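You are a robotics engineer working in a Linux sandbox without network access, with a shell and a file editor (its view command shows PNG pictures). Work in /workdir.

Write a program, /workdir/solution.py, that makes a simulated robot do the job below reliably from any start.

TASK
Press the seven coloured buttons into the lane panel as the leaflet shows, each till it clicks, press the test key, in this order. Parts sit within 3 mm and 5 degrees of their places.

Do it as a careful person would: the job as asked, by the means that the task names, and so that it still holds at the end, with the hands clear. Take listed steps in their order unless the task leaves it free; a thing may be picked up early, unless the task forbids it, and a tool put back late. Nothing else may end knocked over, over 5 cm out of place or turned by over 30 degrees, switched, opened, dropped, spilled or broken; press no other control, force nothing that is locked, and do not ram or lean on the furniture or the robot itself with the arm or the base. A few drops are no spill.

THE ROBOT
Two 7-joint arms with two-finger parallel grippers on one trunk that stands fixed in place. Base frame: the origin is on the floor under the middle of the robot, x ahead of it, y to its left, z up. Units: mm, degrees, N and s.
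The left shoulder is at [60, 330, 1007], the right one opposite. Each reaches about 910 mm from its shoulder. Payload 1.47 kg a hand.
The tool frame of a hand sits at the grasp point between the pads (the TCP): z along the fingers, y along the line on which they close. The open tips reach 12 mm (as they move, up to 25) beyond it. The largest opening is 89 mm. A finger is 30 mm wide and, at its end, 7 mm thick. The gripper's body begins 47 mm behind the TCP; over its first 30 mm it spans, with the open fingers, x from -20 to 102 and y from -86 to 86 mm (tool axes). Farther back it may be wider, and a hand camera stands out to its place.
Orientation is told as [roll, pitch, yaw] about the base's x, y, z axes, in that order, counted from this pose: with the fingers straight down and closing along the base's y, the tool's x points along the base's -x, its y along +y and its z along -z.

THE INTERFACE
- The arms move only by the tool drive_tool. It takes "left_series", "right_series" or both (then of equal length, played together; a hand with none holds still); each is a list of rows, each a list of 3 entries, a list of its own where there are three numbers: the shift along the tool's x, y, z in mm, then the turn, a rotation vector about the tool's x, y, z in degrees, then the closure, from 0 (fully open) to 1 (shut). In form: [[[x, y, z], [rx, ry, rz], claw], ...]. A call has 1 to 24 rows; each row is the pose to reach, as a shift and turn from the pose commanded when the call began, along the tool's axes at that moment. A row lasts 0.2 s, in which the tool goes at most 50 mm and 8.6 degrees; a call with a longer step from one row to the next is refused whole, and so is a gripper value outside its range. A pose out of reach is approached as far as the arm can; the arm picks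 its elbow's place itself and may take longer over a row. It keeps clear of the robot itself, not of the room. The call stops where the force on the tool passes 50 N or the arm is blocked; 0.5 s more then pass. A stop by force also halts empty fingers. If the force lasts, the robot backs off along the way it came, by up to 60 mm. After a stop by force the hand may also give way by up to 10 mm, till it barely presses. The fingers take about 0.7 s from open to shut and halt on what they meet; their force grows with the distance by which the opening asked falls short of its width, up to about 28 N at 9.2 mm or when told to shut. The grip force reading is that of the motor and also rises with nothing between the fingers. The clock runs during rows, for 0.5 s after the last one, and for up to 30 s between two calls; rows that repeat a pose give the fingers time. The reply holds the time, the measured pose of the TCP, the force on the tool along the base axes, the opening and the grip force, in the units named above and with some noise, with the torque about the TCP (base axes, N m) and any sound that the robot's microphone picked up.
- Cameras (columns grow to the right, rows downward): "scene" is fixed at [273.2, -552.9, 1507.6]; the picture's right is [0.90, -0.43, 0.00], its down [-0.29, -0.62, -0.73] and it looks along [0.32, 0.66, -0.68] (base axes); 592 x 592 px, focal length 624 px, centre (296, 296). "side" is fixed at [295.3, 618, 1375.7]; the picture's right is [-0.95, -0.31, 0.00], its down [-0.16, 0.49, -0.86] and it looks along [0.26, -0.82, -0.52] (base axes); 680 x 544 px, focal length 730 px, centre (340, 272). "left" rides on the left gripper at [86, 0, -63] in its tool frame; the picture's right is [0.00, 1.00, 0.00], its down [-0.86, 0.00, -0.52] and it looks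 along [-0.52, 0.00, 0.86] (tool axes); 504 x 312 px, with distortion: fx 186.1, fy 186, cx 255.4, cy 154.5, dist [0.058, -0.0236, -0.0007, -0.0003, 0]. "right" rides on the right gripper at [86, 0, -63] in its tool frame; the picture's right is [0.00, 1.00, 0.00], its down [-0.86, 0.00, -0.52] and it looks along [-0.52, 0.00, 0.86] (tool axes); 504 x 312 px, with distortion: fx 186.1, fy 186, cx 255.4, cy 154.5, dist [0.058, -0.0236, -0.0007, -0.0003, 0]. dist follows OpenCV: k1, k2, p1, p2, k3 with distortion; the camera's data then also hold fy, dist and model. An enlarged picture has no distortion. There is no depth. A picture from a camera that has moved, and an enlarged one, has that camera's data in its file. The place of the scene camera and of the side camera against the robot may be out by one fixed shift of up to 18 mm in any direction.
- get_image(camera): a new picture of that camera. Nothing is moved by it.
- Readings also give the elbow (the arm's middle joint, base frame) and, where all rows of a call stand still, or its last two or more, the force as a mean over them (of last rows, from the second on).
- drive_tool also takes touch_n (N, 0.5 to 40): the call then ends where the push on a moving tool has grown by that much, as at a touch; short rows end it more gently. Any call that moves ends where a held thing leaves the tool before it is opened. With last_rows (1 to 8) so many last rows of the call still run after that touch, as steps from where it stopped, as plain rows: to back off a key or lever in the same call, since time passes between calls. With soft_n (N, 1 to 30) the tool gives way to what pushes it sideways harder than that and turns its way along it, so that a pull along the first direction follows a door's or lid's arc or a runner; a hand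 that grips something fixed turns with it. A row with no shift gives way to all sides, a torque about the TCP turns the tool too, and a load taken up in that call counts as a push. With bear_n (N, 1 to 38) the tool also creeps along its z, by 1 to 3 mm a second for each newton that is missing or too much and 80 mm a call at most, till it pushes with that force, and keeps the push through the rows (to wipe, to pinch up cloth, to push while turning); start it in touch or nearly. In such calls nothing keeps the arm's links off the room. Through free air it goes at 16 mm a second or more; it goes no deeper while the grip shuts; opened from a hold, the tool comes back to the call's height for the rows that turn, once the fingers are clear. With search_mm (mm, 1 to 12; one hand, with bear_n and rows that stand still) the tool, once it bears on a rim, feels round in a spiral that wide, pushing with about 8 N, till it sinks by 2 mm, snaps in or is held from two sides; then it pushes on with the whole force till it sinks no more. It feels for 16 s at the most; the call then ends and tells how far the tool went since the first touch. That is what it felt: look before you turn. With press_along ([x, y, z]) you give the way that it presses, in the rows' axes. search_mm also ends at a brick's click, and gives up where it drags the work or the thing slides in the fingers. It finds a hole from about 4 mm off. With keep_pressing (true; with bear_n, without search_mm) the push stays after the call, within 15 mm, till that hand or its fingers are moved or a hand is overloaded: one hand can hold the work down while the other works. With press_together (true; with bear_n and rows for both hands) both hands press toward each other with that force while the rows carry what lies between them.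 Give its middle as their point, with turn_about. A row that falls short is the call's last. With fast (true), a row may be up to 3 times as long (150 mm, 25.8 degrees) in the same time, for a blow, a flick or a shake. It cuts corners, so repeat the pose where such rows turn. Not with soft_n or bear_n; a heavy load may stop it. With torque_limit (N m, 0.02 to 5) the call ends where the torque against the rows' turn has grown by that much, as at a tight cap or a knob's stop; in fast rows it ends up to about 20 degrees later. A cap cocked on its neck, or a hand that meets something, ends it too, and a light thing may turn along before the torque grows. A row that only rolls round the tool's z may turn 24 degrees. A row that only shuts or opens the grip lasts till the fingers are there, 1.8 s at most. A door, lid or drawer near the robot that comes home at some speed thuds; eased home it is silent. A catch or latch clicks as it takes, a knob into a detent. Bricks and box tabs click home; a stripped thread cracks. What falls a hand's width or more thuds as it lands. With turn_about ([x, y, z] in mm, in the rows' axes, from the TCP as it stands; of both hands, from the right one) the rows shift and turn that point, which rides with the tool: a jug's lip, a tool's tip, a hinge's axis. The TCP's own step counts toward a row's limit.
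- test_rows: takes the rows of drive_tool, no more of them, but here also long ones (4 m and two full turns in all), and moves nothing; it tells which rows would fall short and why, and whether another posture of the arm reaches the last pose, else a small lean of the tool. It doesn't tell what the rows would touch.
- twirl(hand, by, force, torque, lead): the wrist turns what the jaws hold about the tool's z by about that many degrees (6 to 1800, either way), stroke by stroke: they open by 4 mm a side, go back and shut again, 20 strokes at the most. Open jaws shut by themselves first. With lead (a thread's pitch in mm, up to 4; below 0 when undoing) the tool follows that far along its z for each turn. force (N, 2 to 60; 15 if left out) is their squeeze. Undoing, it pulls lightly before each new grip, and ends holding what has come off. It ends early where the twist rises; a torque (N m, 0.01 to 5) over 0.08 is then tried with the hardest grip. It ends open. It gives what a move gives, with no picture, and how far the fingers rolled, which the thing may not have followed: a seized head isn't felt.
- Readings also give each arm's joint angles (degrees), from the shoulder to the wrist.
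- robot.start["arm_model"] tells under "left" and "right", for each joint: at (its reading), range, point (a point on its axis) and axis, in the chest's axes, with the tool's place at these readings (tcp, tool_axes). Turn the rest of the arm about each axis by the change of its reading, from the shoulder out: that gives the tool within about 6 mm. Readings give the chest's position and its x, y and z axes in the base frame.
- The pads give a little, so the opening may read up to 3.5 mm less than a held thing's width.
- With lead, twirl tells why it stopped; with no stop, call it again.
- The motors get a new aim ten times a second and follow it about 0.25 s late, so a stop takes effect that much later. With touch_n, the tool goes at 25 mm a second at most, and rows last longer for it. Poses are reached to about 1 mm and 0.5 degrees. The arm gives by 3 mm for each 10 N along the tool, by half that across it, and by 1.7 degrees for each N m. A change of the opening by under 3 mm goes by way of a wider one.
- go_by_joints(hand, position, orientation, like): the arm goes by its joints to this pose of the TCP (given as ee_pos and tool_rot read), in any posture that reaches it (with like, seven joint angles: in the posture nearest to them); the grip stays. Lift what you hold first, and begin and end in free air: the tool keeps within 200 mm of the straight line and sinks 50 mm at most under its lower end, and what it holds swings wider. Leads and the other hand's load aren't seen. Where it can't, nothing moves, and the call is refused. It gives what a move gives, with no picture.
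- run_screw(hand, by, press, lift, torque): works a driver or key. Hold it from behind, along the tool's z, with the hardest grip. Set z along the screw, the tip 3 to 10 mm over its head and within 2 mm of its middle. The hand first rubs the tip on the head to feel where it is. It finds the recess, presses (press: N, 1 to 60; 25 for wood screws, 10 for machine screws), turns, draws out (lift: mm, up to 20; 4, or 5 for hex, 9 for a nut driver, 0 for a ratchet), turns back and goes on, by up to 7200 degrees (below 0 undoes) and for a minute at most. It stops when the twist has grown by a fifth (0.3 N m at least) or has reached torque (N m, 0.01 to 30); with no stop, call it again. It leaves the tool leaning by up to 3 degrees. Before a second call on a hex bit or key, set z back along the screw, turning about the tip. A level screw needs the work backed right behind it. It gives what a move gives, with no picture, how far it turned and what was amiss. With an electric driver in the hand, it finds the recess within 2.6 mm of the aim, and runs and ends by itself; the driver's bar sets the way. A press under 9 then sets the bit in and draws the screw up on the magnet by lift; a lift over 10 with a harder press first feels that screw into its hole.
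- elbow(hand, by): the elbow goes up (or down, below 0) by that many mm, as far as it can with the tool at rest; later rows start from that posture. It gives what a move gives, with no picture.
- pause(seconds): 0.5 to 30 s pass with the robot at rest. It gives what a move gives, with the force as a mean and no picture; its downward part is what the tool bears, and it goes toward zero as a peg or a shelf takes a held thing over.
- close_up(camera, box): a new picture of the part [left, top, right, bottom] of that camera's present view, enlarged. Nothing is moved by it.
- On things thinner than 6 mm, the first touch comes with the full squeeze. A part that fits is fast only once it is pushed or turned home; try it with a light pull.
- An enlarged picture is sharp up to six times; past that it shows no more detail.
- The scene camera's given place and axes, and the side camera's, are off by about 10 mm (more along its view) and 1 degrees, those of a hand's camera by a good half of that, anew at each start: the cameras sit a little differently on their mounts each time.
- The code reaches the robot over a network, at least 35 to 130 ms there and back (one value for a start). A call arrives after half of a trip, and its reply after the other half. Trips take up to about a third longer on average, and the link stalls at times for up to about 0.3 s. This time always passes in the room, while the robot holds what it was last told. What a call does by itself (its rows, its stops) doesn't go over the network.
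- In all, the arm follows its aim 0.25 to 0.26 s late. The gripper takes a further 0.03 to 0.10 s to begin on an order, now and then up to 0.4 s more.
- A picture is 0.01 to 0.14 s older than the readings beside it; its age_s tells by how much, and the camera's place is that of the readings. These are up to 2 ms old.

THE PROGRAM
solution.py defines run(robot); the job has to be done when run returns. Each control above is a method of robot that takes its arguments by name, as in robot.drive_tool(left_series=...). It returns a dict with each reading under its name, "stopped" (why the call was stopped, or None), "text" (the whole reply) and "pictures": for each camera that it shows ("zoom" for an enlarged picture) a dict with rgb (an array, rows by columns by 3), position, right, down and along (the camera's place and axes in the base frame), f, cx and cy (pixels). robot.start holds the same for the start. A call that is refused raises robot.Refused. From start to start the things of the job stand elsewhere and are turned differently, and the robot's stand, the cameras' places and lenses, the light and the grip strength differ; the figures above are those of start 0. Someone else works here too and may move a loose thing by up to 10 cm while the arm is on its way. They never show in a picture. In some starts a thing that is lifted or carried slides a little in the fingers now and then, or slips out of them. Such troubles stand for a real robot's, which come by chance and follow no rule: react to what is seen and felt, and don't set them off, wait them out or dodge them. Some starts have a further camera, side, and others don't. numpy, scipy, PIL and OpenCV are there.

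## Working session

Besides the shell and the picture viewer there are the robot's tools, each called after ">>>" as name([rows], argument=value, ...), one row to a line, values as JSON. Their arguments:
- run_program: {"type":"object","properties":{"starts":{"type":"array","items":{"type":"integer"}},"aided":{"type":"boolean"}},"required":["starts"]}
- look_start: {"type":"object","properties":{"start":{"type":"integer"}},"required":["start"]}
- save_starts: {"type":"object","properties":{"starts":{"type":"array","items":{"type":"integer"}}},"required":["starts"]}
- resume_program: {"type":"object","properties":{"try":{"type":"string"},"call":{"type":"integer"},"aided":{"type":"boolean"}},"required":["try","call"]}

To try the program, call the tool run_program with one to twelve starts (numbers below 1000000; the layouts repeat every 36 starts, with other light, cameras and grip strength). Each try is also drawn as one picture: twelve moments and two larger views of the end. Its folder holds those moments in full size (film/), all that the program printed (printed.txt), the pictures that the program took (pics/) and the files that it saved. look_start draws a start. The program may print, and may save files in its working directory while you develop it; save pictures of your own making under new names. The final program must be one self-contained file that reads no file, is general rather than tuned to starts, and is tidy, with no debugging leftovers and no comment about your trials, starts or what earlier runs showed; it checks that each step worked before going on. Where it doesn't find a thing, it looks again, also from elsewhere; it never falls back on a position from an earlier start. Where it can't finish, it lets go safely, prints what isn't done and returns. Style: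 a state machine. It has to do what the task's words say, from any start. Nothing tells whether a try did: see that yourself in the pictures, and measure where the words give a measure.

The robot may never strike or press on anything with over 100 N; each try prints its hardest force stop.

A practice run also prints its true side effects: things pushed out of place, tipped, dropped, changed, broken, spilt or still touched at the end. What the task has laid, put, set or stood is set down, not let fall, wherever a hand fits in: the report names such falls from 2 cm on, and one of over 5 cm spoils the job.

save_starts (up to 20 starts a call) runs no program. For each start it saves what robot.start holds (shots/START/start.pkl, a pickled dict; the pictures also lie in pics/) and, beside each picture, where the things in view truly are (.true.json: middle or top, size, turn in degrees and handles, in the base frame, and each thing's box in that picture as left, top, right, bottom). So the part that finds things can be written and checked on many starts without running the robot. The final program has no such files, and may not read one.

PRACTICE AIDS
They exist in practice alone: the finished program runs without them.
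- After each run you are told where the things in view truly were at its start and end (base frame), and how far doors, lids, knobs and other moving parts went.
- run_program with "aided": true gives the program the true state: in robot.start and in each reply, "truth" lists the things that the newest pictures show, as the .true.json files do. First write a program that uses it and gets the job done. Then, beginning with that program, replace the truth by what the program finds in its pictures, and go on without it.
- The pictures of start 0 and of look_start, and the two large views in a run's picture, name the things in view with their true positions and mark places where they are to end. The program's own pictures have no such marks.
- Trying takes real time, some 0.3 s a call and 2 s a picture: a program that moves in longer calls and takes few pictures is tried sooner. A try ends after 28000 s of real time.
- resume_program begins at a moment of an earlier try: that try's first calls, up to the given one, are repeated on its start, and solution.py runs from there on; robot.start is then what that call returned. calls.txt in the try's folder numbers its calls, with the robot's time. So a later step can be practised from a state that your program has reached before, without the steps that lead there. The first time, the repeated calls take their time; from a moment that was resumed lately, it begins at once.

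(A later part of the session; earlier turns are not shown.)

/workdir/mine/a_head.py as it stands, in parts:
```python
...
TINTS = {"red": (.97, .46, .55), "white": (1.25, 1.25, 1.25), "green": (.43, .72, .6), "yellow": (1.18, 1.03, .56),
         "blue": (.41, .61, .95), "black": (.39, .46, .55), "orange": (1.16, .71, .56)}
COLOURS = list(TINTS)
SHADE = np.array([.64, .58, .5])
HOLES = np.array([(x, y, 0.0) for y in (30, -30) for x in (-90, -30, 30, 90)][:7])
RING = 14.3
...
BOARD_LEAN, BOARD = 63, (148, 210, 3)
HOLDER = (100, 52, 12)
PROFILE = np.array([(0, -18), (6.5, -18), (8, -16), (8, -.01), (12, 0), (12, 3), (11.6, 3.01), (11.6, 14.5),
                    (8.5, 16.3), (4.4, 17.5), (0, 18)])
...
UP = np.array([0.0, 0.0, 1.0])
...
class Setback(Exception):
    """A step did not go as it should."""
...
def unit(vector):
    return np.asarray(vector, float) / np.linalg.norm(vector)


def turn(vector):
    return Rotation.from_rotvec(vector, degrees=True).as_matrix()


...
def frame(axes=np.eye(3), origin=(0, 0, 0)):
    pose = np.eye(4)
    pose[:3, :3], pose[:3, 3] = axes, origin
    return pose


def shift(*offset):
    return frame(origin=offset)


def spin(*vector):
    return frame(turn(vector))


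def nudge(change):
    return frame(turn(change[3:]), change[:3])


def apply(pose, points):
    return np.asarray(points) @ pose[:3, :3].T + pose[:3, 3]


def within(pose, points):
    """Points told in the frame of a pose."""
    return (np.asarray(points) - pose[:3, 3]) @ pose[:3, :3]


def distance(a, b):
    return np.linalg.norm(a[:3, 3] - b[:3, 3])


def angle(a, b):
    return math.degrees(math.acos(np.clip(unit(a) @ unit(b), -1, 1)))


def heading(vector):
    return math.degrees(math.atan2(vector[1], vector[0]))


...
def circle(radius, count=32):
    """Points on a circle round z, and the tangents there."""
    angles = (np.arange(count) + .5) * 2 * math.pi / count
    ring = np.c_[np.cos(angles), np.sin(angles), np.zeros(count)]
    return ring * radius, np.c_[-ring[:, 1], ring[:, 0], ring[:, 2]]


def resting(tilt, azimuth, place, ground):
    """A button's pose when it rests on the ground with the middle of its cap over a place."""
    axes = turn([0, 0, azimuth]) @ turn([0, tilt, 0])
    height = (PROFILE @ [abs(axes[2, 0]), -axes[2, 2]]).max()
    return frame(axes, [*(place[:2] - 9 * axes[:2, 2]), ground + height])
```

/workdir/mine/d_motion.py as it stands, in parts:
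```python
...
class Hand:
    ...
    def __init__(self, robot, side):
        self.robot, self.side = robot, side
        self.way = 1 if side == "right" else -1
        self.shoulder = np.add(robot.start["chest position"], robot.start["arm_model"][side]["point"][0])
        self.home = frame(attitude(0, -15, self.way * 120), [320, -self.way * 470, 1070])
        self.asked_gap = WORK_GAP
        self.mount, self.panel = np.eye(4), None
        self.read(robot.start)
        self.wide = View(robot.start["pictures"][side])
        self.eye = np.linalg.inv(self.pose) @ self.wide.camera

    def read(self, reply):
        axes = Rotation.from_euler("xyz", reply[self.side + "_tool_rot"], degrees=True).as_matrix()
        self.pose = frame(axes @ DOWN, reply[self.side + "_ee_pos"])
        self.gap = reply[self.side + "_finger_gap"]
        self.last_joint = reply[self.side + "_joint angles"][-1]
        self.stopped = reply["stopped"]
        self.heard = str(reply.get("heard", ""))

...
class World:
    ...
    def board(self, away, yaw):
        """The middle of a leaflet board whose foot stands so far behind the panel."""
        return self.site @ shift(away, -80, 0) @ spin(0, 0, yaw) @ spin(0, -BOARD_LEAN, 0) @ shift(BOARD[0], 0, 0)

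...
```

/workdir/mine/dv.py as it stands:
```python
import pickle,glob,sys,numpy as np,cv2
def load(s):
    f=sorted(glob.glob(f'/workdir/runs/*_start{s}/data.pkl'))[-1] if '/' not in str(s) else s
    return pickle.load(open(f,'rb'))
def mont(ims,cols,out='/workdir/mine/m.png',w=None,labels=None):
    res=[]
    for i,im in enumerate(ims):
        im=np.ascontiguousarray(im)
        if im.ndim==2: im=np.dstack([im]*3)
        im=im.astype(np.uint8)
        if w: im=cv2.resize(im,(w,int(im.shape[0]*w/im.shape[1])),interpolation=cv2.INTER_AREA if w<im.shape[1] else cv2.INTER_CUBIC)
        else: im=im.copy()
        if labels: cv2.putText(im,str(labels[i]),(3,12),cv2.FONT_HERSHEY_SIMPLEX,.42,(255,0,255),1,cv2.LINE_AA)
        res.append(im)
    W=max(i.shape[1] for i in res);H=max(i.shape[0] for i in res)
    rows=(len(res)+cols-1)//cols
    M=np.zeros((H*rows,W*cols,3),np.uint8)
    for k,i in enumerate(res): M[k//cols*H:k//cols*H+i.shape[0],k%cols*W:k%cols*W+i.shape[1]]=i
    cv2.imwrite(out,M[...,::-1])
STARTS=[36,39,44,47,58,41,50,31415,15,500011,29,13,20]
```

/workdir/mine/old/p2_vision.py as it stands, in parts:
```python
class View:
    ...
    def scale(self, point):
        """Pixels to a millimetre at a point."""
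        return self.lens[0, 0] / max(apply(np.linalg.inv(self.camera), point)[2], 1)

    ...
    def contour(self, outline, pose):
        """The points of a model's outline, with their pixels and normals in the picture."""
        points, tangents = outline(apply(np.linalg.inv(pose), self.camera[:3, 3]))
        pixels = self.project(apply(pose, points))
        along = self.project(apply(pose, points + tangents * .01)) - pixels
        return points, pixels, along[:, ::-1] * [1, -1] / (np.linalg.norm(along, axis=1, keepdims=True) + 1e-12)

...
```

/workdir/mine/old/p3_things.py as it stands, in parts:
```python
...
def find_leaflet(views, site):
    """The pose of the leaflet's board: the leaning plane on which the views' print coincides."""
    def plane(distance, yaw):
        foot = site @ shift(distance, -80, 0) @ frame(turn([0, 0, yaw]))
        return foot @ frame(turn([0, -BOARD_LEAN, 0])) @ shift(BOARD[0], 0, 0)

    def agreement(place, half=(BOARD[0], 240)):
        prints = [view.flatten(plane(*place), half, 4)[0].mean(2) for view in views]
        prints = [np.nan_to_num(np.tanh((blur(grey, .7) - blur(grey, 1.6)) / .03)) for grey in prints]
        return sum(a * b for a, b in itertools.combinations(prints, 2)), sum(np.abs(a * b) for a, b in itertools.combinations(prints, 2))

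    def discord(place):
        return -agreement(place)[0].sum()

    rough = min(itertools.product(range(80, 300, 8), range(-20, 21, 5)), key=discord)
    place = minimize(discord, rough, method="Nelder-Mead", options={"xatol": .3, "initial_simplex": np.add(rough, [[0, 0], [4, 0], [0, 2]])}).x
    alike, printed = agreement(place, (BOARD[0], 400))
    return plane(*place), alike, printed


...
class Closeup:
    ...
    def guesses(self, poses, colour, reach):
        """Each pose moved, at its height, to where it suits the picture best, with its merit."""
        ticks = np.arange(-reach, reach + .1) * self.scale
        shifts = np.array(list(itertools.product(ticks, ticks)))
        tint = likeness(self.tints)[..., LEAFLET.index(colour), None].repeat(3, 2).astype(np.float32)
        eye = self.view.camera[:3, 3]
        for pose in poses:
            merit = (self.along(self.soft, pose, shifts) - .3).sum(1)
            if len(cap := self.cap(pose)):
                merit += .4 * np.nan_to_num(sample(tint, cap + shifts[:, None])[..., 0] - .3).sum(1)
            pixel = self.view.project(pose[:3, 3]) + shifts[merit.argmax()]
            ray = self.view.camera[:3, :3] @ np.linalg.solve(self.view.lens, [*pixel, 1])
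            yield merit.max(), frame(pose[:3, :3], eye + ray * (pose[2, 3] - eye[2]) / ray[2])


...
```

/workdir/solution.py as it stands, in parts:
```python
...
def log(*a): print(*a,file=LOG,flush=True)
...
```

```bash
cd /workdir/mine; cat > b_vision.py <<'E'


# ---------------------------------------------------------------- pictures

def blur(image, sigma):
    return cv2.GaussianBlur(np.float32(image), (0, 0), sigma)


def sample(image, pixels):
    """The colours of an image at a grid of pixels; NaN outside it."""
    return cv2.remap(image, pixels.astype(np.float32), None, cv2.INTER_LINEAR, borderValue=[np.nan] * 3)


class View:
    """A picture and the pose of the camera that took it."""

    def __init__(self, picture, mount=np.eye(4)):
        axes = Rotation.from_matrix(np.c_[picture["right"], picture["down"], picture["along"]]).as_matrix()
        self.nominal = frame(axes, picture["position"])
        self.camera = self.nominal @ mount
        self.lens = np.array([[picture["f"], 0, picture["cx"] - .5], [0, picture["f"], picture["cy"] - .5], [0, 0, 1]])
        self.image = np.asarray(picture["rgb"], np.float32) + 12

    @property
    def eye(self):
        return self.camera[:3, 3]

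    def project(self, points, camera=None):
        seen = within(self.camera if camera is None else camera, points) @ self.lens.T
        return seen[..., :2] / np.maximum(seen[..., 2:], 1)

    def scale(self, point):
        """Pixels to a millimetre at a point."""
        return self.lens[0, 0] / max(within(self.camera, point)[2], 50)

    def without_fingers(self):
        """Blanks the wedge at the foot of the picture that the hand itself fills."""
        rows, columns = np.indices(self.image.shape[:2])
        right, down = (columns - self.lens[0, 2]) / self.lens[0, 0], (rows - self.lens[1, 2]) / self.lens[1, 1]
        self.image[(down > .02) & (np.abs(right) < .25 + 1.3 * down) | (down > .6)] = np.nan
        return self

    def flatten(self, plane, half, pitch):
        """The log of the picture as it falls on a plane, and the matrix from those pixels to the base frame."""
        to_base = plane @ shift(-half[0], -half[1], 0) @ np.diag([pitch, pitch, 1, 1])
        size = [int(2 * h / pitch) + 1 for h in half]
        grid = np.dstack([*np.meshgrid(*map(np.arange, size)), np.zeros(size[::-1])])
        sigma = .4 * pitch * self.scale(plane[:3, 3])
        return np.log(sample(blur(self.image, sigma) if sigma > 1.5 else self.image, self.project(apply(to_base, grid)))), to_base

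    def contour(self, outline, pose):
        """The points of a model's outline, with their pixels and normals in the picture."""
        points, tangents = outline(within(pose, self.eye))
        pixels = self.project(apply(pose, points))
        along = self.project(apply(pose, points + tangents * .01)) - pixels
        return points, pixels, along[:, ::-1] * [1, -1] / (np.linalg.norm(along, axis=1, keepdims=True) + 1e-12)

    def edges(self, outline, pose, reach):
        """The edges that lie within `reach` mm of an outline: its points, their pixels, normals and weights."""
        points, pixels, normals = self.contour(outline, pose)
        reach = max(reach * self.scale(pose[:3, 3]), 2)
        steps = np.arange(-math.ceil(reach) - 3, math.ceil(reach) + 3.1, .5)
        lines = pixels[:, None] + steps[:, None] * normals[:, None]
        profile = sum(sample(self.image, lines + side * normals[:, None, ::-1] * [1, -1]) for side in (-1.5, 0, 1.5))
        profile /= np.nan_to_num(profile, nan=384).mean((1, 2), keepdims=True)
        slope = np.nan_to_num(np.linalg.norm(gaussian_filter1d(profile, 2, axis=1, order=1), axis=2))
        inner = slope[:, 1:-1]
        peaks = (inner > slope[:, :-2]) & (inner >= slope[:, 2:]) & (np.abs(steps[1:-1]) <= reach)
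        best = (peaks * np.sqrt(inner) * np.exp(-(steps[1:-1] / reach) ** 2)).argmax(1)
        before, top, after = (slope[np.arange(len(best)), best + k] for k in range(3))
        offsets = steps[best + 1] + .25 * (after - before) / np.maximum(2 * top - before - after, 1e-9)
        found = points, pixels + offsets[:, None] * normals, normals, top ** 2 / (top ** 2 + .006 ** 2)
        return [part[peaks.any(1)] for part in found]

    def misses(self, edges, pose, camera=None):
        points, pixels, normals, weights = edges
        return ((self.project(apply(pose, points), camera) - pixels) * normals).sum(1) * weights


def fit(views, outline, pose, leeway, reaches):
    """Move a model onto the edges in the views; `leeway` is how far it may well be off, in its own mm and degrees."""
    def moved(change):
        return pose @ nudge(change * leeway)

    def misses(change):
        trial = moved(change)
        return np.concatenate([view.misses(edges, trial) for view, edges in zip(views, found)])

    change = np.zeros(6)
    for reach in reaches:
        found = [view.edges(outline, moved(change), reach) for view in views]
        miss = misses(change)
        slopes = np.column_stack([(misses(change + step) - miss) * 1e3 for step in np.eye(6) * 1e-3])
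        step = np.zeros(6)
        for _ in range(4):
            trusted = slopes.T / (1 + ((miss + slopes @ step) / (.5 + reach)) ** 2)
            step = -np.linalg.solve(trusted @ slopes + np.eye(6), trusted @ miss + change)
        change += step
    return moved(change)


def circles(middles, radius):
    """The outline of equal circles in a plane."""
    points, tangents = circle(radius)
    return lambda eye: (np.vstack([points + middle for middle in middles]), np.vstack([tangents] * len(middles)))


def match(view, planes, half, pattern):
    """The best likeness to a pattern of brightness (3 mm a pixel) on any of the planes, and its pose there."""
    results = []
    for plane in planes:
        flat, to_base = view.flatten(plane, half, 3)
        grey = flat.mean(2)
        grain = np.indices(grey.shape).sum(0) % 2 * np.where(np.isfinite(grey), .02, .3)
        scores = cv2.matchTemplate(np.float32(np.nan_to_num(grey, nan=4.7) + grain), blur(pattern, 1), cv2.TM_CCOEFF_NORMED)
        _, score, _, corner = cv2.minMaxLoc(scores)
        middle = corner + np.subtract(pattern.shape[::-1], 1) / 2
        results.append((score, frame(plane[:3, :3], apply(to_base, [*middle, 0]))))
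    return max(results, key=lambda result: result[0])


def pattern_grid(half_x, half_y):
    return np.dstack(np.meshgrid(np.arange(-half_x, half_x + 1, 3), np.arange(-half_y, half_y + 1, 3)))


def spotted(grid, middles, radius):
    return np.linalg.norm(grid[:, :, None] - middles[:, :2], axis=3).min(2) < radius
E
cat > c_things.py <<'E'


# ---------------------------------------------------------------- panel, holder and leaflet

def find_panel(view, planes, half):
    """The panel's pose from its seven dark rings, sought on the given planes, or None."""
    score, pose = match(view, planes, half, ~spotted(pattern_grid(120, 57), HOLES, RING))
    if score > .72:
        return fit([view], circles(HOLES, RING), pose, np.array([20, 20, 20, 3, 3, 3]), (4, 3, 2, 1, 1))
    return None


def calibrate(views, poses):
    """The camera's true seat on its mount and the panel's pose, from views that show the panel at the given poses."""
    found = [view.edges(circles(HOLES, RING), pose, 1) for view, pose in zip(views, poses)]

    def solution(change):
        return nudge(change[:6] * [6, 6, 6, 1, 1, 1]), poses[0] @ nudge(change[6:] * [30, 30, 30, 5, 5, 5])

    def misses(change):
        mount, panel = solution(change)
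        return np.concatenate([view.misses(edges, panel, view.nominal @ mount) for view, edges in zip(views, found)] + [change])

    result = least_squares(misses, least_squares(misses, np.zeros(12)).x, loss="cauchy", f_scale=.5)
    if np.percentile(np.abs(result.fun), 80) > 1:
        raise Setback("the views of the panel do not agree")
    return solution(result.x)


def find_holder(views, site):
    """The pose of the dark block's middle, or None."""
    grid = pattern_grid(120, 72)
    pattern = (np.abs(grid) > HOLDER[:2]).any(2) - .7 * spotted(grid, POCKETS, 9)

    def search(view, middle, yaws, half):
        return *match(view, [middle @ spin(0, 0, yaw) for yaw in yaws], half, pattern), view

    top = site @ shift(-50, -230, 2 * HOLDER[2])
    score, pose, view = max((search(view, top, range(-90, 90, 10), (260, 260)) for view in views), key=lambda found: found[0])
    if score < .6:
        return None
    pose = search(view, pose, range(-6, 7, 2), (140, 90))[1]
    return fit([view], circles(POCKETS, 9), pose, np.array([5, 5, 0, 0, 0, 2]), (7, 4, 2)) @ shift(0, 0, -HOLDER[2])


def find_board(views, board):
    """The pose of the leaflet's board, among the planes board(away, yaw): where the views' print coincides."""
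    def pairs(place, width):
        greys = [view.flatten(board(*place), (BOARD[0], width), 4)[0].mean(2) for view in views]
        prints = [np.tanh((blur(grey, .7) - blur(grey, 1.6)) / .03) for grey in greys]
        return np.array([a * b for a, b in itertools.combinations(prints, 2)])

    def discord(place):
        return -np.nansum(pairs(place, 240))

    rough = min(itertools.product(range(80, 300, 8), range(-20, 21, 5)), key=discord)
    options = {"xatol": .3, "fatol": 10, "initial_simplex": np.add(rough, [(0, 0), (4, 0), (0, 2)])}
    place = minimize(discord, rough, method="Nelder-Mead", options=options).x
    products = pairs(place, 480)[:, :, 10:]
    printed = np.nansum(products - .5 * np.abs(products) - .02, axis=(0, 2))
    middle = np.convolve(printed, np.ones(BOARD[1] // 2 - 2), "same").argmax()
    return board(*place) @ shift(0, 4 * middle - 480, 0)


# ---------------------------------------------------------------- buttons

def table_colour(logs):
    """The log colour of the bright, grey part of a picture."""
    pixels = logs[np.isfinite(logs[..., 0])]
    colourful = np.ptp(pixels, axis=1)
    grey = pixels[colourful <= max(.15, np.percentile(colourful, 20))]
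    return np.median(grey[grey.mean(1) >= np.median(grey.mean(1))], axis=0)


def likeness(tints):
    """For log colours relative to the table's, how like each cap they are (0 to 1, along the last axis)."""
    off = tints[..., None, :] - np.log(list(TINTS.values()))
    shade = off @ SHADE
    hue = ((off - shade[..., None] * SHADE) ** 2).sum(-1)
    return np.nan_to_num(np.exp(-(hue / .13 ** 2 + (shade / [.2 if name == "white" else .4 for name in COLOURS]) ** 2) / 2))


class Spot(NamedTuple):
    """A place on the table where a button seems to be."""
    strength: float
    place: np.ndarray
    colour: str


def spots(view, site):
    """The patches on the table that have a cap's size and colour and stand out from what is round them."""
    flat, to_base = view.flatten(site @ shift(10, -140, 22), (330, 440), 2.5)
    tints = flat - table_colour(flat)
    bare = (np.ptp(tints, axis=2) < .12) & (tints.mean(2) > -.35)
    light = blur(np.where(bare, tints.mean(2), 0), 10) / (blur(bare, 10) + .01)
    maps = np.float32(likeness(tints - light[..., None]))
    offsets = np.moveaxis(np.indices((19, 19)) - 9, 0, 2) * 2.5

    def mean_near(offset, radius):
        disc = np.linalg.norm(offsets - offset, axis=2) < radius
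        return cv2.filter2D(maps, -1, disc / disc.sum())

    beside = np.sort([mean_near(offset, 4) for offset in circle(19, 8)[0][:, :2]], axis=0)
    strength = mean_near(0, 11) - beside[-2]
    peaks = np.argwhere((strength == cv2.dilate(strength, np.ones((11, 11)))) & (strength > .1))
    return [Spot(strength[row, column, kind], apply(to_base, [column, row, 0]), COLOURS[kind]) for row, column, kind in peaks]


def merged(found):
    """One spot for all of a colour at a place, the strongest first."""
    found, result = sorted(found, key=lambda spot: -spot.strength), []
    while found:
        same = [spot.colour == found[0].colour and np.linalg.norm(spot.place - found[0].place) < 18 for spot in found]
        strengths, places, _ = zip(*itertools.compress(found, same))
        result.append(Spot(strengths[0] + sum(strengths[1:2]) / 2, np.average(places, 0, strengths), found[0].colour))
        found = [spot for spot, taken in zip(found, same) if not taken]
    return sorted(result, key=lambda spot: -spot.strength)


def button_outline(eye):
    """The silhouette of a button and the edges of its ring, as seen from an eye in its own frame."""
    ring, round_ring = circle(1, 48)
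    radii, heights = PROFILE.T
    outward, upward = np.diff(heights), -np.diff(radii)
    lever = outward * radii[1:] - upward * (eye[2] - heights[1:])
    facing = outward[:, None] * (ring @ eye) > lever[:, None]
    shown = (facing[1:] != facing[:-1]) | (facing[1:] & (np.abs(heights[1:-1, None] - 1.5) < 2))
    points = [(ring * radii[1:-1, None, None] + UP * heights[1:-1, None, None])[shown]]
    tangents = [round_ring[shown.nonzero()[1]]]
    for band, side in itertools.product(np.flatnonzero(np.abs(lever) < outward * math.hypot(*eye[:2])), (1, -1)):
        azimuth = math.atan2(eye[1], eye[0]) + side * math.acos(lever[band] / outward[band] / math.hypot(*eye[:2]))
        a, b = PROFILE[band:band + 2] @ [[math.cos(azimuth), math.sin(azimuth), 0], UP]
        count = round(np.linalg.norm(b - a) / 1.4)
        points.append(a + np.outer(np.linspace(0, 1, 2 * count + 1)[1::2], b - a))
        tangents.append(np.tile(unit(b - a), (count, 1)))
    points, tangents = np.vstack(points), np.vstack(tangents)
    rays = points[:, None] + np.geomspace(.5, 36, 20)[:, None] * (eye - points)[:, None] / np.linalg.norm(eye)
    hidden = (np.hypot(rays[..., 0], rays[..., 1]) < np.interp(rays[..., 2], heights, radii, 0, 0) - .4).any(1)
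    return points[~hidden], tangents[~hidden]


def head_outline(eye):
    """The same for a button whose stem is in a hole."""
    points, tangents = button_outline(eye)
    return points[points[:, 2] > 1], tangents[points[:, 2] > 1]


class Closeup:
    """A view prepared for weighing poses of a button near a place."""

    def __init__(self, view, place):
        self.view, self.scale = view, view.scale(place)
        logs = np.log(view.image)
        self.tints = logs - table_colour(logs[::4, ::4])
        smooth = blur(logs, max(.8, .22 * self.scale))
        slopes = (cv2.Sobel(smooth, -1, 1, 0) + 1j * cv2.Sobel(smooth, -1, 0, 1)) * self.scale / 8
        self.sharp = np.float32(np.dstack([(slopes ** 2).real.sum(2), (slopes ** 2).imag.sum(2), (np.abs(slopes) ** 2).sum(2)]))
        self.soft = blur(self.sharp, .6 * self.scale)

    def support(self, field, pose, shifts=np.zeros((1, 2)), outline=button_outline):
        """For each shift in the picture and each point of the outline, how well an edge runs along it (-1 to 1)."""
        _, pixels, normals = self.view.contour(outline, pose)
        cosine, sine, power = np.moveaxis(sample(field, pixels + shifts[:, None]), 2, 0)
        right, down = np.float32(normals.T)
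        return np.nan_to_num((cosine * (right ** 2 - down ** 2) + sine * 2 * right * down) / (power + .035 ** 2))

    def cap(self, pose, image, shifts=np.zeros((1, 2))):
        """For each shift, the image at points on the side of the cap that is in view."""
        ring = circle(1, 24)[0]
        points = np.vstack([ring * radius + UP * height for radius, height in ((11.6, 5), (11.6, 9), (11.6, 13), (9, 16), (5, 17))])
        normals = np.vstack([ring, ring, ring, ring * .45 + UP * .9, ring * .2 + UP])
        shown = normals @ unit(within(pose, self.view.eye)) > .25
        return sample(image, self.view.project(apply(pose, points)) + shifts[:, None])[:, shown]

    def guesses(self, poses, colour, reach=14):
        """Each pose moved, at its height, to where it suits the picture best, with its merit."""
        ticks = np.arange(-reach, reach + .1, 1.4) * self.scale
        shifts = np.array(list(itertools.product(ticks, ticks)))
        coloured = np.float32(likeness(self.tints)[..., [COLOURS.index(colour)] * 3])
        for pose in poses:
            merit = (self.support(self.soft, pose, shifts) - .3).sum(1)
            merit += .4 * np.nansum(self.cap(pose, coloured, shifts)[..., 0] - .3, axis=1)
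            pixel = self.view.project(pose[:3, 3]) + shifts[merit.argmax()]
            ray = self.view.camera[:3, :3] @ np.linalg.solve(self.view.lens, [*pixel, 1])
            yield merit.max(), frame(pose[:3, :3], self.view.eye + ray * (pose[2, 3] - self.view.eye[2]) / ray[2])


class Sighting(NamedTuple):
    """A button's pose, the share of its outline that the worst view bears out, and its colour if that shows."""
    merit: float
    pose: np.ndarray
    support: float
    colour: str | None


def judge(closeups, pose, outline=button_outline):
    supports = [closeup.support(closeup.sharp, pose, outline=outline)[0] for closeup in closeups]
    likes = likeness(np.vstack([closeup.cap(pose, closeup.tints)[0] for closeup in closeups])).sum(0)
    count = sum(closeup.cap(pose, closeup.tints).shape[1] for closeup in closeups)
    merit = sum((support - .3).sum() for support in supports) + .4 * (likes.max() - .3 * count)
    return Sighting(merit, pose, min(map(np.mean, supports)), COLOURS[likes.argmax()] if likes.max() > 2 + .08 * count else None)


def recognise(views, place, colour, table, heights):
    """The button near a place that suits the views best, however it rests on the table or at heights above it."""
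    closeups = [Closeup(view, place) for view in views]
    plumb = [resting(tilt, 0, place, table + height) for tilt in (0, 180) for height in heights]
    leaning = [resting(tilt, azimuth, place, table + height)
               for tilt in (90, 125, 153) for azimuth in range(0, 360, 15) for height in heights[::2]]
    sightings = []
    for closeup in closeups:
        guesses = sorted(closeup.guesses(leaning, colour), key=lambda guess: -guess[0])[:4]
        for _, guess in [*closeup.guesses(plumb, colour), *guesses]:
            sightings.append(judge(closeups, fit(views, button_outline, guess, np.array([4, 4, 4, 6, 6, 0]), (3, 2, 1.2, .7, .5))))
    best = max(sightings, key=lambda sighting: sighting.merit)
    for tilt in (0, 90):
        flat = resting(tilt, heading(best.pose[:3, 2]), apply(best.pose, 9 * UP), table)
        if angle(flat[:3, 2], best.pose[:3, 2]) < 9 and distance(flat, best.pose) < 4:
            leeway = np.array([.3, 4, 4, 6, 0, 0] if tilt else [4, 4, .3, 0, 0, 0])
            flat = judge(closeups, fit(views, button_outline, flat, leeway, (2, 1.2, .7, .5)))
            best = flat if flat.merit > .88 * best.merit else best
    return best
E
cat > lib.py <<'E'
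from dv import *
import time,json
exec(''.join(open('/workdir/mine/'+f).read() for f in('a_head.py','b_vision.py','c_things.py','d_motion.py')))
np.set_printoptions(precision=2,suppress=True,linewidth=200)
FACE=turn([0,-55,0])@turn([0,0,-90])
def undist(p):
    if 'dist' not in p: return p
    K=np.array([[p['f'],0,p['cx']-.5],[0,p['fy'],p['cy']-.5],[0,0,1]])
    return dict(p,rgb=cv2.undistort(p['rgb'],K,np.array(p['dist'])))
def draw(v,outline,pose,col=(255,255,0),im=None):
    im=np.nan_to_num(v.image-12).astype(np.uint8).copy() if im is None else im
    for u in v.contour(outline,pose)[1]:
        if np.abs(u).max()<3000: cv2.circle(im,tuple(np.round(u*16).astype(int).tolist()),12,col,-1,cv2.LINE_AA,4)
    return im
E
python3 - <<'E'
from lib import *
M=pickle.load(open('mounts.pkl','rb'))
for s in(36,20,47):
    side,m,P=M[s]; D=load(s); d=[d for d in D if d['tag']=='survey'][2 if s!=47 else 2]; v=View(d['pic'],m); T=d['truth']['button holder']
    fl,tb=v.flatten(frame(np.eye(3),np.add(T['centre'],[0,0,12])),(110,60),.5); g=fl.mean(2); inner=g[24:-24,30:-30]
    n,lab,st,cen=cv2.connectedComponentsWithStats(np.uint8(inner<np.nanmedian(inner)-.2))
    print(s,T['yaw'],[((c*.5+[15-110,12-60]).round(1).tolist(),round((a[4]/np.pi)**.5/2,1)) for c,a in zip(cen[1:],st[1:]) if a[4]>200])
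E
```

```text
36 -90.0 [([-74.9, -26.4], np.float64(8.8)), ([-25.1, -26.1], np.float64(8.8)), ([24.8, -25.9], np.float64(8.7)), ([-74.9, 25.5], np.float64(8.8)), ([-25.1, 25.7], np.float64(8.8)), ([24.6, 25.9], np.float64(8.7)), ([74.5, 26.1], np.float64(8.7))]
20 -90.0 [([-75.1, -26.1], np.float64(8.9)), ([-25.1, -26.1], np.float64(8.9)), ([24.9, -26.3], np.float64(8.9)), ([-75.0, 26.0], np.float64(8.9)), ([-25.0, 25.9], np.float64(8.9)), ([25.0, 25.8], np.float64(8.9)), ([75.0, 25.7], np.float64(8.9))]
47 -90.0 [([-74.4, -24.8], np.float64(8.7)), ([-24.5, -24.9], np.float64(8.8)), ([25.4, -24.9], np.float64(8.8)), ([-74.3, 27.2], np.float64(8.7)), ([-24.4, 27.1], np.float64(8.9)), ([25.4, 27.2], np.float64(8.9)), ([75.4, 27.2], np.float64(8.6))]
```

```bash
cd /workdir/mine && wc -l *.py && cat a_head.py
```

```text
  125 a_head.py
  127 b_vision.py
  222 c_things.py
  303 d_motion.py
   20 dv.py
   14 lib.py
   14 mont.py
  825 total
"""Press the seven coloured buttons into the lane panel, then press its test key.

Frames (mm, degrees): the panel's has its origin amid the holes, x to the right, y up the face and z out of it;
a button's has its origin under the chrome ring and z towards the cap; the site's lies on the table below the
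panel's origin, with x away from the robot.
"""
import functools
import itertools
import math
from typing import NamedTuple

import cv2
import numpy as np
from scipy.ndimage import gaussian_filter1d
from scipy.optimize import least_squares, minimize
from scipy.spatial.transform import Rotation

# The leaflet's colours for holes A to G, each with its red, green and blue relative to the table's.
TINTS = {"red": (.97, .46, .55), "white": (1.25, 1.25, 1.25), "green": (.43, .72, .6), "yellow": (1.18, 1.03, .56),
         "blue": (.41, .61, .95), "black": (.39, .46, .55), "orange": (1.16, .71, .56)}
COLOURS = list(TINTS)
SHADE = np.array([.64, .58, .5])

HOLES = np.array([(x, y, 0.0) for y in (30, -30) for x in (-90, -30, 30, 90)][:7])
RING = 14.3
KEY = np.array([90.0, -30.0, 9.0])
LAMP = np.array([90.0, -4.0, 1.0])
PANEL_LEAN, PANEL_HEIGHT = 55, 93.3
BOARD_LEAN, BOARD = 63, (148, 210, 3)
HOLDER = (100, 52, 12)
PROFILE = np.array([(0, -18), (6.5, -18), (8, -16), (8, -.01), (12, 0), (12, 3), (11.6, 3.01), (11.6, 14.5),
                    (8.5, 16.3), (4.4, 17.5), (0, 18)])

TIP = 25.0
FULL_GAP, WORK_GAP = 89.0, 34.0
HOVER, LIFT = 40, 35
UP = np.array([0.0, 0.0, 1.0])
DOWN = np.diag([-1.0, 1.0, -1.0])


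class Setback(Exception):
    """A step did not go as it should."""


# ---------------------------------------------------------------- geometry

def unit(vector):
    return np.asarray(vector, float) / np.linalg.norm(vector)


def turn(vector):
    return Rotation.from_rotvec(vector, degrees=True).as_matrix()


def turn_vector(matrix):
    return Rotation.from_matrix(matrix).as_rotvec(degrees=True)


def frame(axes=np.eye(3), origin=(0, 0, 0)):
    pose = np.eye(4)
    pose[:3, :3], pose[:3, 3] = axes, origin
    return pose


def shift(*offset):
    return frame(origin=offset)


def spin(*vector):
    return frame(turn(vector))


def nudge(change):
    return frame(turn(change[3:]), change[:3])


def apply(pose, points):
    return np.asarray(points) @ pose[:3, :3].T + pose[:3, 3]


def within(pose, points):
    """Points told in the frame of a pose."""
    return (np.asarray(points) - pose[:3, 3]) @ pose[:3, :3]


def distance(a, b):
    return np.linalg.norm(a[:3, 3] - b[:3, 3])


def angle(a, b):
    return math.degrees(math.acos(np.clip(unit(a) @ unit(b), -1, 1)))


def heading(vector):
    return math.degrees(math.atan2(vector[1], vector[0]))


def swing(a, b):
    """The rotation vector of the shortest turn from direction a to direction b."""
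    normal = np.cross(a, b)
    return angle(a, b) * (unit(normal) if np.linalg.norm(normal) > 1e-9 else np.array([1.0, 0, 0]))


def aligned(pose, other):
    """A pose taken by the shortest turn onto another's origin and z axis."""
    return frame(turn(swing(pose[:3, 2], other[:3, 2])) @ pose[:3, :3], other[:3, 3])


def attitude(lean_x, lean_y, roll):
    """Tool axes: fingers down, rolled about themselves, then leant about the base's x and y."""
    return turn([lean_x, lean_y, 0]) @ DOWN @ turn([0, 0, roll])


def circle(radius, count=32):
    """Points on a circle round z, and the tangents there."""
    angles = (np.arange(count) + .5) * 2 * math.pi / count
    ring = np.c_[np.cos(angles), np.sin(angles), np.zeros(count)]
    return ring * radius, np.c_[-ring[:, 1], ring[:, 0], ring[:, 2]]


def resting(tilt, azimuth, place, ground):
    """A button's pose when it rests on the ground with the middle of its cap over a place."""
    axes = turn([0, 0, azimuth]) @ turn([0, tilt, 0])
    height = (PROFILE @ [abs(axes[2, 0]), -axes[2, 2]]).max()
    return frame(axes, [*(place[:2] - 9 * axes[:2, 2]), ground + height])
```

```bash
cd /workdir/mine && cat b_vision.py
```

```text
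# ---------------------------------------------------------------- pictures

def blur(image, sigma):
    return cv2.GaussianBlur(np.float32(image), (0, 0), sigma)


def sample(image, pixels):
    """The colours of an image at a grid of pixels; NaN outside it."""
    return cv2.remap(image, pixels.astype(np.float32), None, cv2.INTER_LINEAR, borderValue=[np.nan] * 3)


class View:
    """A picture and the pose of the camera that took it."""

    def __init__(self, picture, mount=np.eye(4)):
        axes = Rotation.from_matrix(np.c_[picture["right"], picture["down"], picture["along"]]).as_matrix()
        self.nominal = frame(axes, picture["position"])
        self.camera = self.nominal @ mount
        self.lens = np.array([[picture["f"], 0, picture["cx"] - .5], [0, picture["f"], picture["cy"] - .5], [0, 0, 1]])
        self.image = np.asarray(picture["rgb"], np.float32) + 12

    @property
    def eye(self):
        return self.camera[:3, 3]

    def project(self, points, camera=None):
        seen = within(self.camera if camera is None else camera, points) @ self.lens.T
        return seen[..., :2] / np.maximum(seen[..., 2:], 1)

    def scale(self, point):
        """Pixels to a millimetre at a point."""
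        return self.lens[0, 0] / max(within(self.camera, point)[2], 50)

    def without_fingers(self):
        """Blanks the wedge at the foot of the picture that the hand itself fills."""
        rows, columns = np.indices(self.image.shape[:2])
        right, down = (columns - self.lens[0, 2]) / self.lens[0, 0], (rows - self.lens[1, 2]) / self.lens[1, 1]
        self.image[(down > .02) & (np.abs(right) < .25 + 1.3 * down) | (down > .6)] = np.nan
        return self

    def flatten(self, plane, half, pitch):
        """The log of the picture as it falls on a plane, and the matrix from those pixels to the base frame."""
        to_base = plane @ shift(-half[0], -half[1], 0) @ np.diag([pitch, pitch, 1, 1])
        size = [int(2 * h / pitch) + 1 for h in half]
        grid = np.dstack([*np.meshgrid(*map(np.arange, size)), np.zeros(size[::-1])])
        sigma = .4 * pitch * self.scale(plane[:3, 3])
        return np.log(sample(blur(self.image, sigma) if sigma > 1.5 else self.image, self.project(apply(to_base, grid)))), to_base

    def contour(self, outline, pose):
        """The points of a model's outline, with their pixels and normals in the picture."""
        points, tangents = outline(within(pose, self.eye))
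        pixels = self.project(apply(pose, points))
        along = self.project(apply(pose, points + tangents * .01)) - pixels
        return points, pixels, along[:, ::-1] * [1, -1] / (np.linalg.norm(along, axis=1, keepdims=True) + 1e-12)

    def edges(self, outline, pose, reach):
        """The edges that lie within `reach` mm of an outline: its points, their pixels, normals and weights."""
        points, pixels, normals = self.contour(outline, pose)
        reach = max(reach * self.scale(pose[:3, 3]), 2)
        steps = np.arange(-math.ceil(reach) - 3, math.ceil(reach) + 3.1, .5)
        lines = pixels[:, None] + steps[:, None] * normals[:, None]
        profile = sum(sample(self.image, lines + side * normals[:, None, ::-1] * [1, -1]) for side in (-1.5, 0, 1.5))
        profile /= np.nan_to_num(profile, nan=384).mean((1, 2), keepdims=True)
        slope = np.nan_to_num(np.linalg.norm(gaussian_filter1d(profile, 2, axis=1, order=1), axis=2))
        inner = slope[:, 1:-1]
        peaks = (inner > slope[:, :-2]) & (inner >= slope[:, 2:]) & (np.abs(steps[1:-1]) <= reach)
        best = (peaks * np.sqrt(inner) * np.exp(-(steps[1:-1] / reach) ** 2)).argmax(1)
        before, top, after = (slope[np.arange(len(best)), best + k] for k in range(3))
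        offsets = steps[best + 1] + .25 * (after - before) / np.maximum(2 * top - before - after, 1e-9)
        found = points, pixels + offsets[:, None] * normals, normals, top ** 2 / (top ** 2 + .006 ** 2)
        return [part[peaks.any(1)] for part in found]

    def misses(self, edges, pose, camera=None):
        points, pixels, normals, weights = edges
        return ((self.project(apply(pose, points), camera) - pixels) * normals).sum(1) * weights


def fit(views, outline, pose, leeway, reaches):
    """Move a model onto the edges in the views; `leeway` is how far it may well be off, in its own mm and degrees."""
    def moved(change):
        return pose @ nudge(change * leeway)

    def misses(change):
        trial = moved(change)
        return np.concatenate([view.misses(edges, trial) for view, edges in zip(views, found)])

    change = np.zeros(6)
    for reach in reaches:
        found = [view.edges(outline, moved(change), reach) for view in views]
        miss = misses(change)
        slopes = np.column_stack([(misses(change + step) - miss) * 1e3 for step in np.eye(6) * 1e-3])
        step = np.zeros(6)
        for _ in range(4):
            trusted = slopes.T / (1 + ((miss + slopes @ step) / (.5 + reach)) ** 2)
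            step = -np.linalg.solve(trusted @ slopes + np.eye(6), trusted @ miss + change)
        change += step
    return moved(change)


def circles(middles, radius):
    """The outline of equal circles in a plane."""
    points, tangents = circle(radius)
    return lambda eye: (np.vstack([points + middle for middle in middles]), np.vstack([tangents] * len(middles)))


def match(view, planes, half, pattern):
    """The best likeness to a pattern of brightness (3 mm a pixel) on any of the planes, and its pose there."""
    results = []
    for plane in planes:
        flat, to_base = view.flatten(plane, half, 3)
        grey = flat.mean(2)
        grain = np.indices(grey.shape).sum(0) % 2 * np.where(np.isfinite(grey), .02, .3)
        scores = cv2.matchTemplate(np.float32(np.nan_to_num(grey, nan=4.7) + grain), blur(pattern, 1), cv2.TM_CCOEFF_NORMED)
        _, score, _, corner = cv2.minMaxLoc(scores)
        middle = corner + np.subtract(pattern.shape[::-1], 1) / 2
        results.append((score, frame(plane[:3, :3], apply(to_base, [*middle, 0]))))
    return max(results, key=lambda result: result[0])


def pattern_grid(half_x, half_y):
    return np.dstack(np.meshgrid(np.arange(-half_x, half_x + 1, 3), np.arange(-half_y, half_y + 1, 3)))


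def spotted(grid, middles, radius):
    return np.linalg.norm(grid[:, :, None] - middles[:, :2], axis=3).min(2) < radius
```

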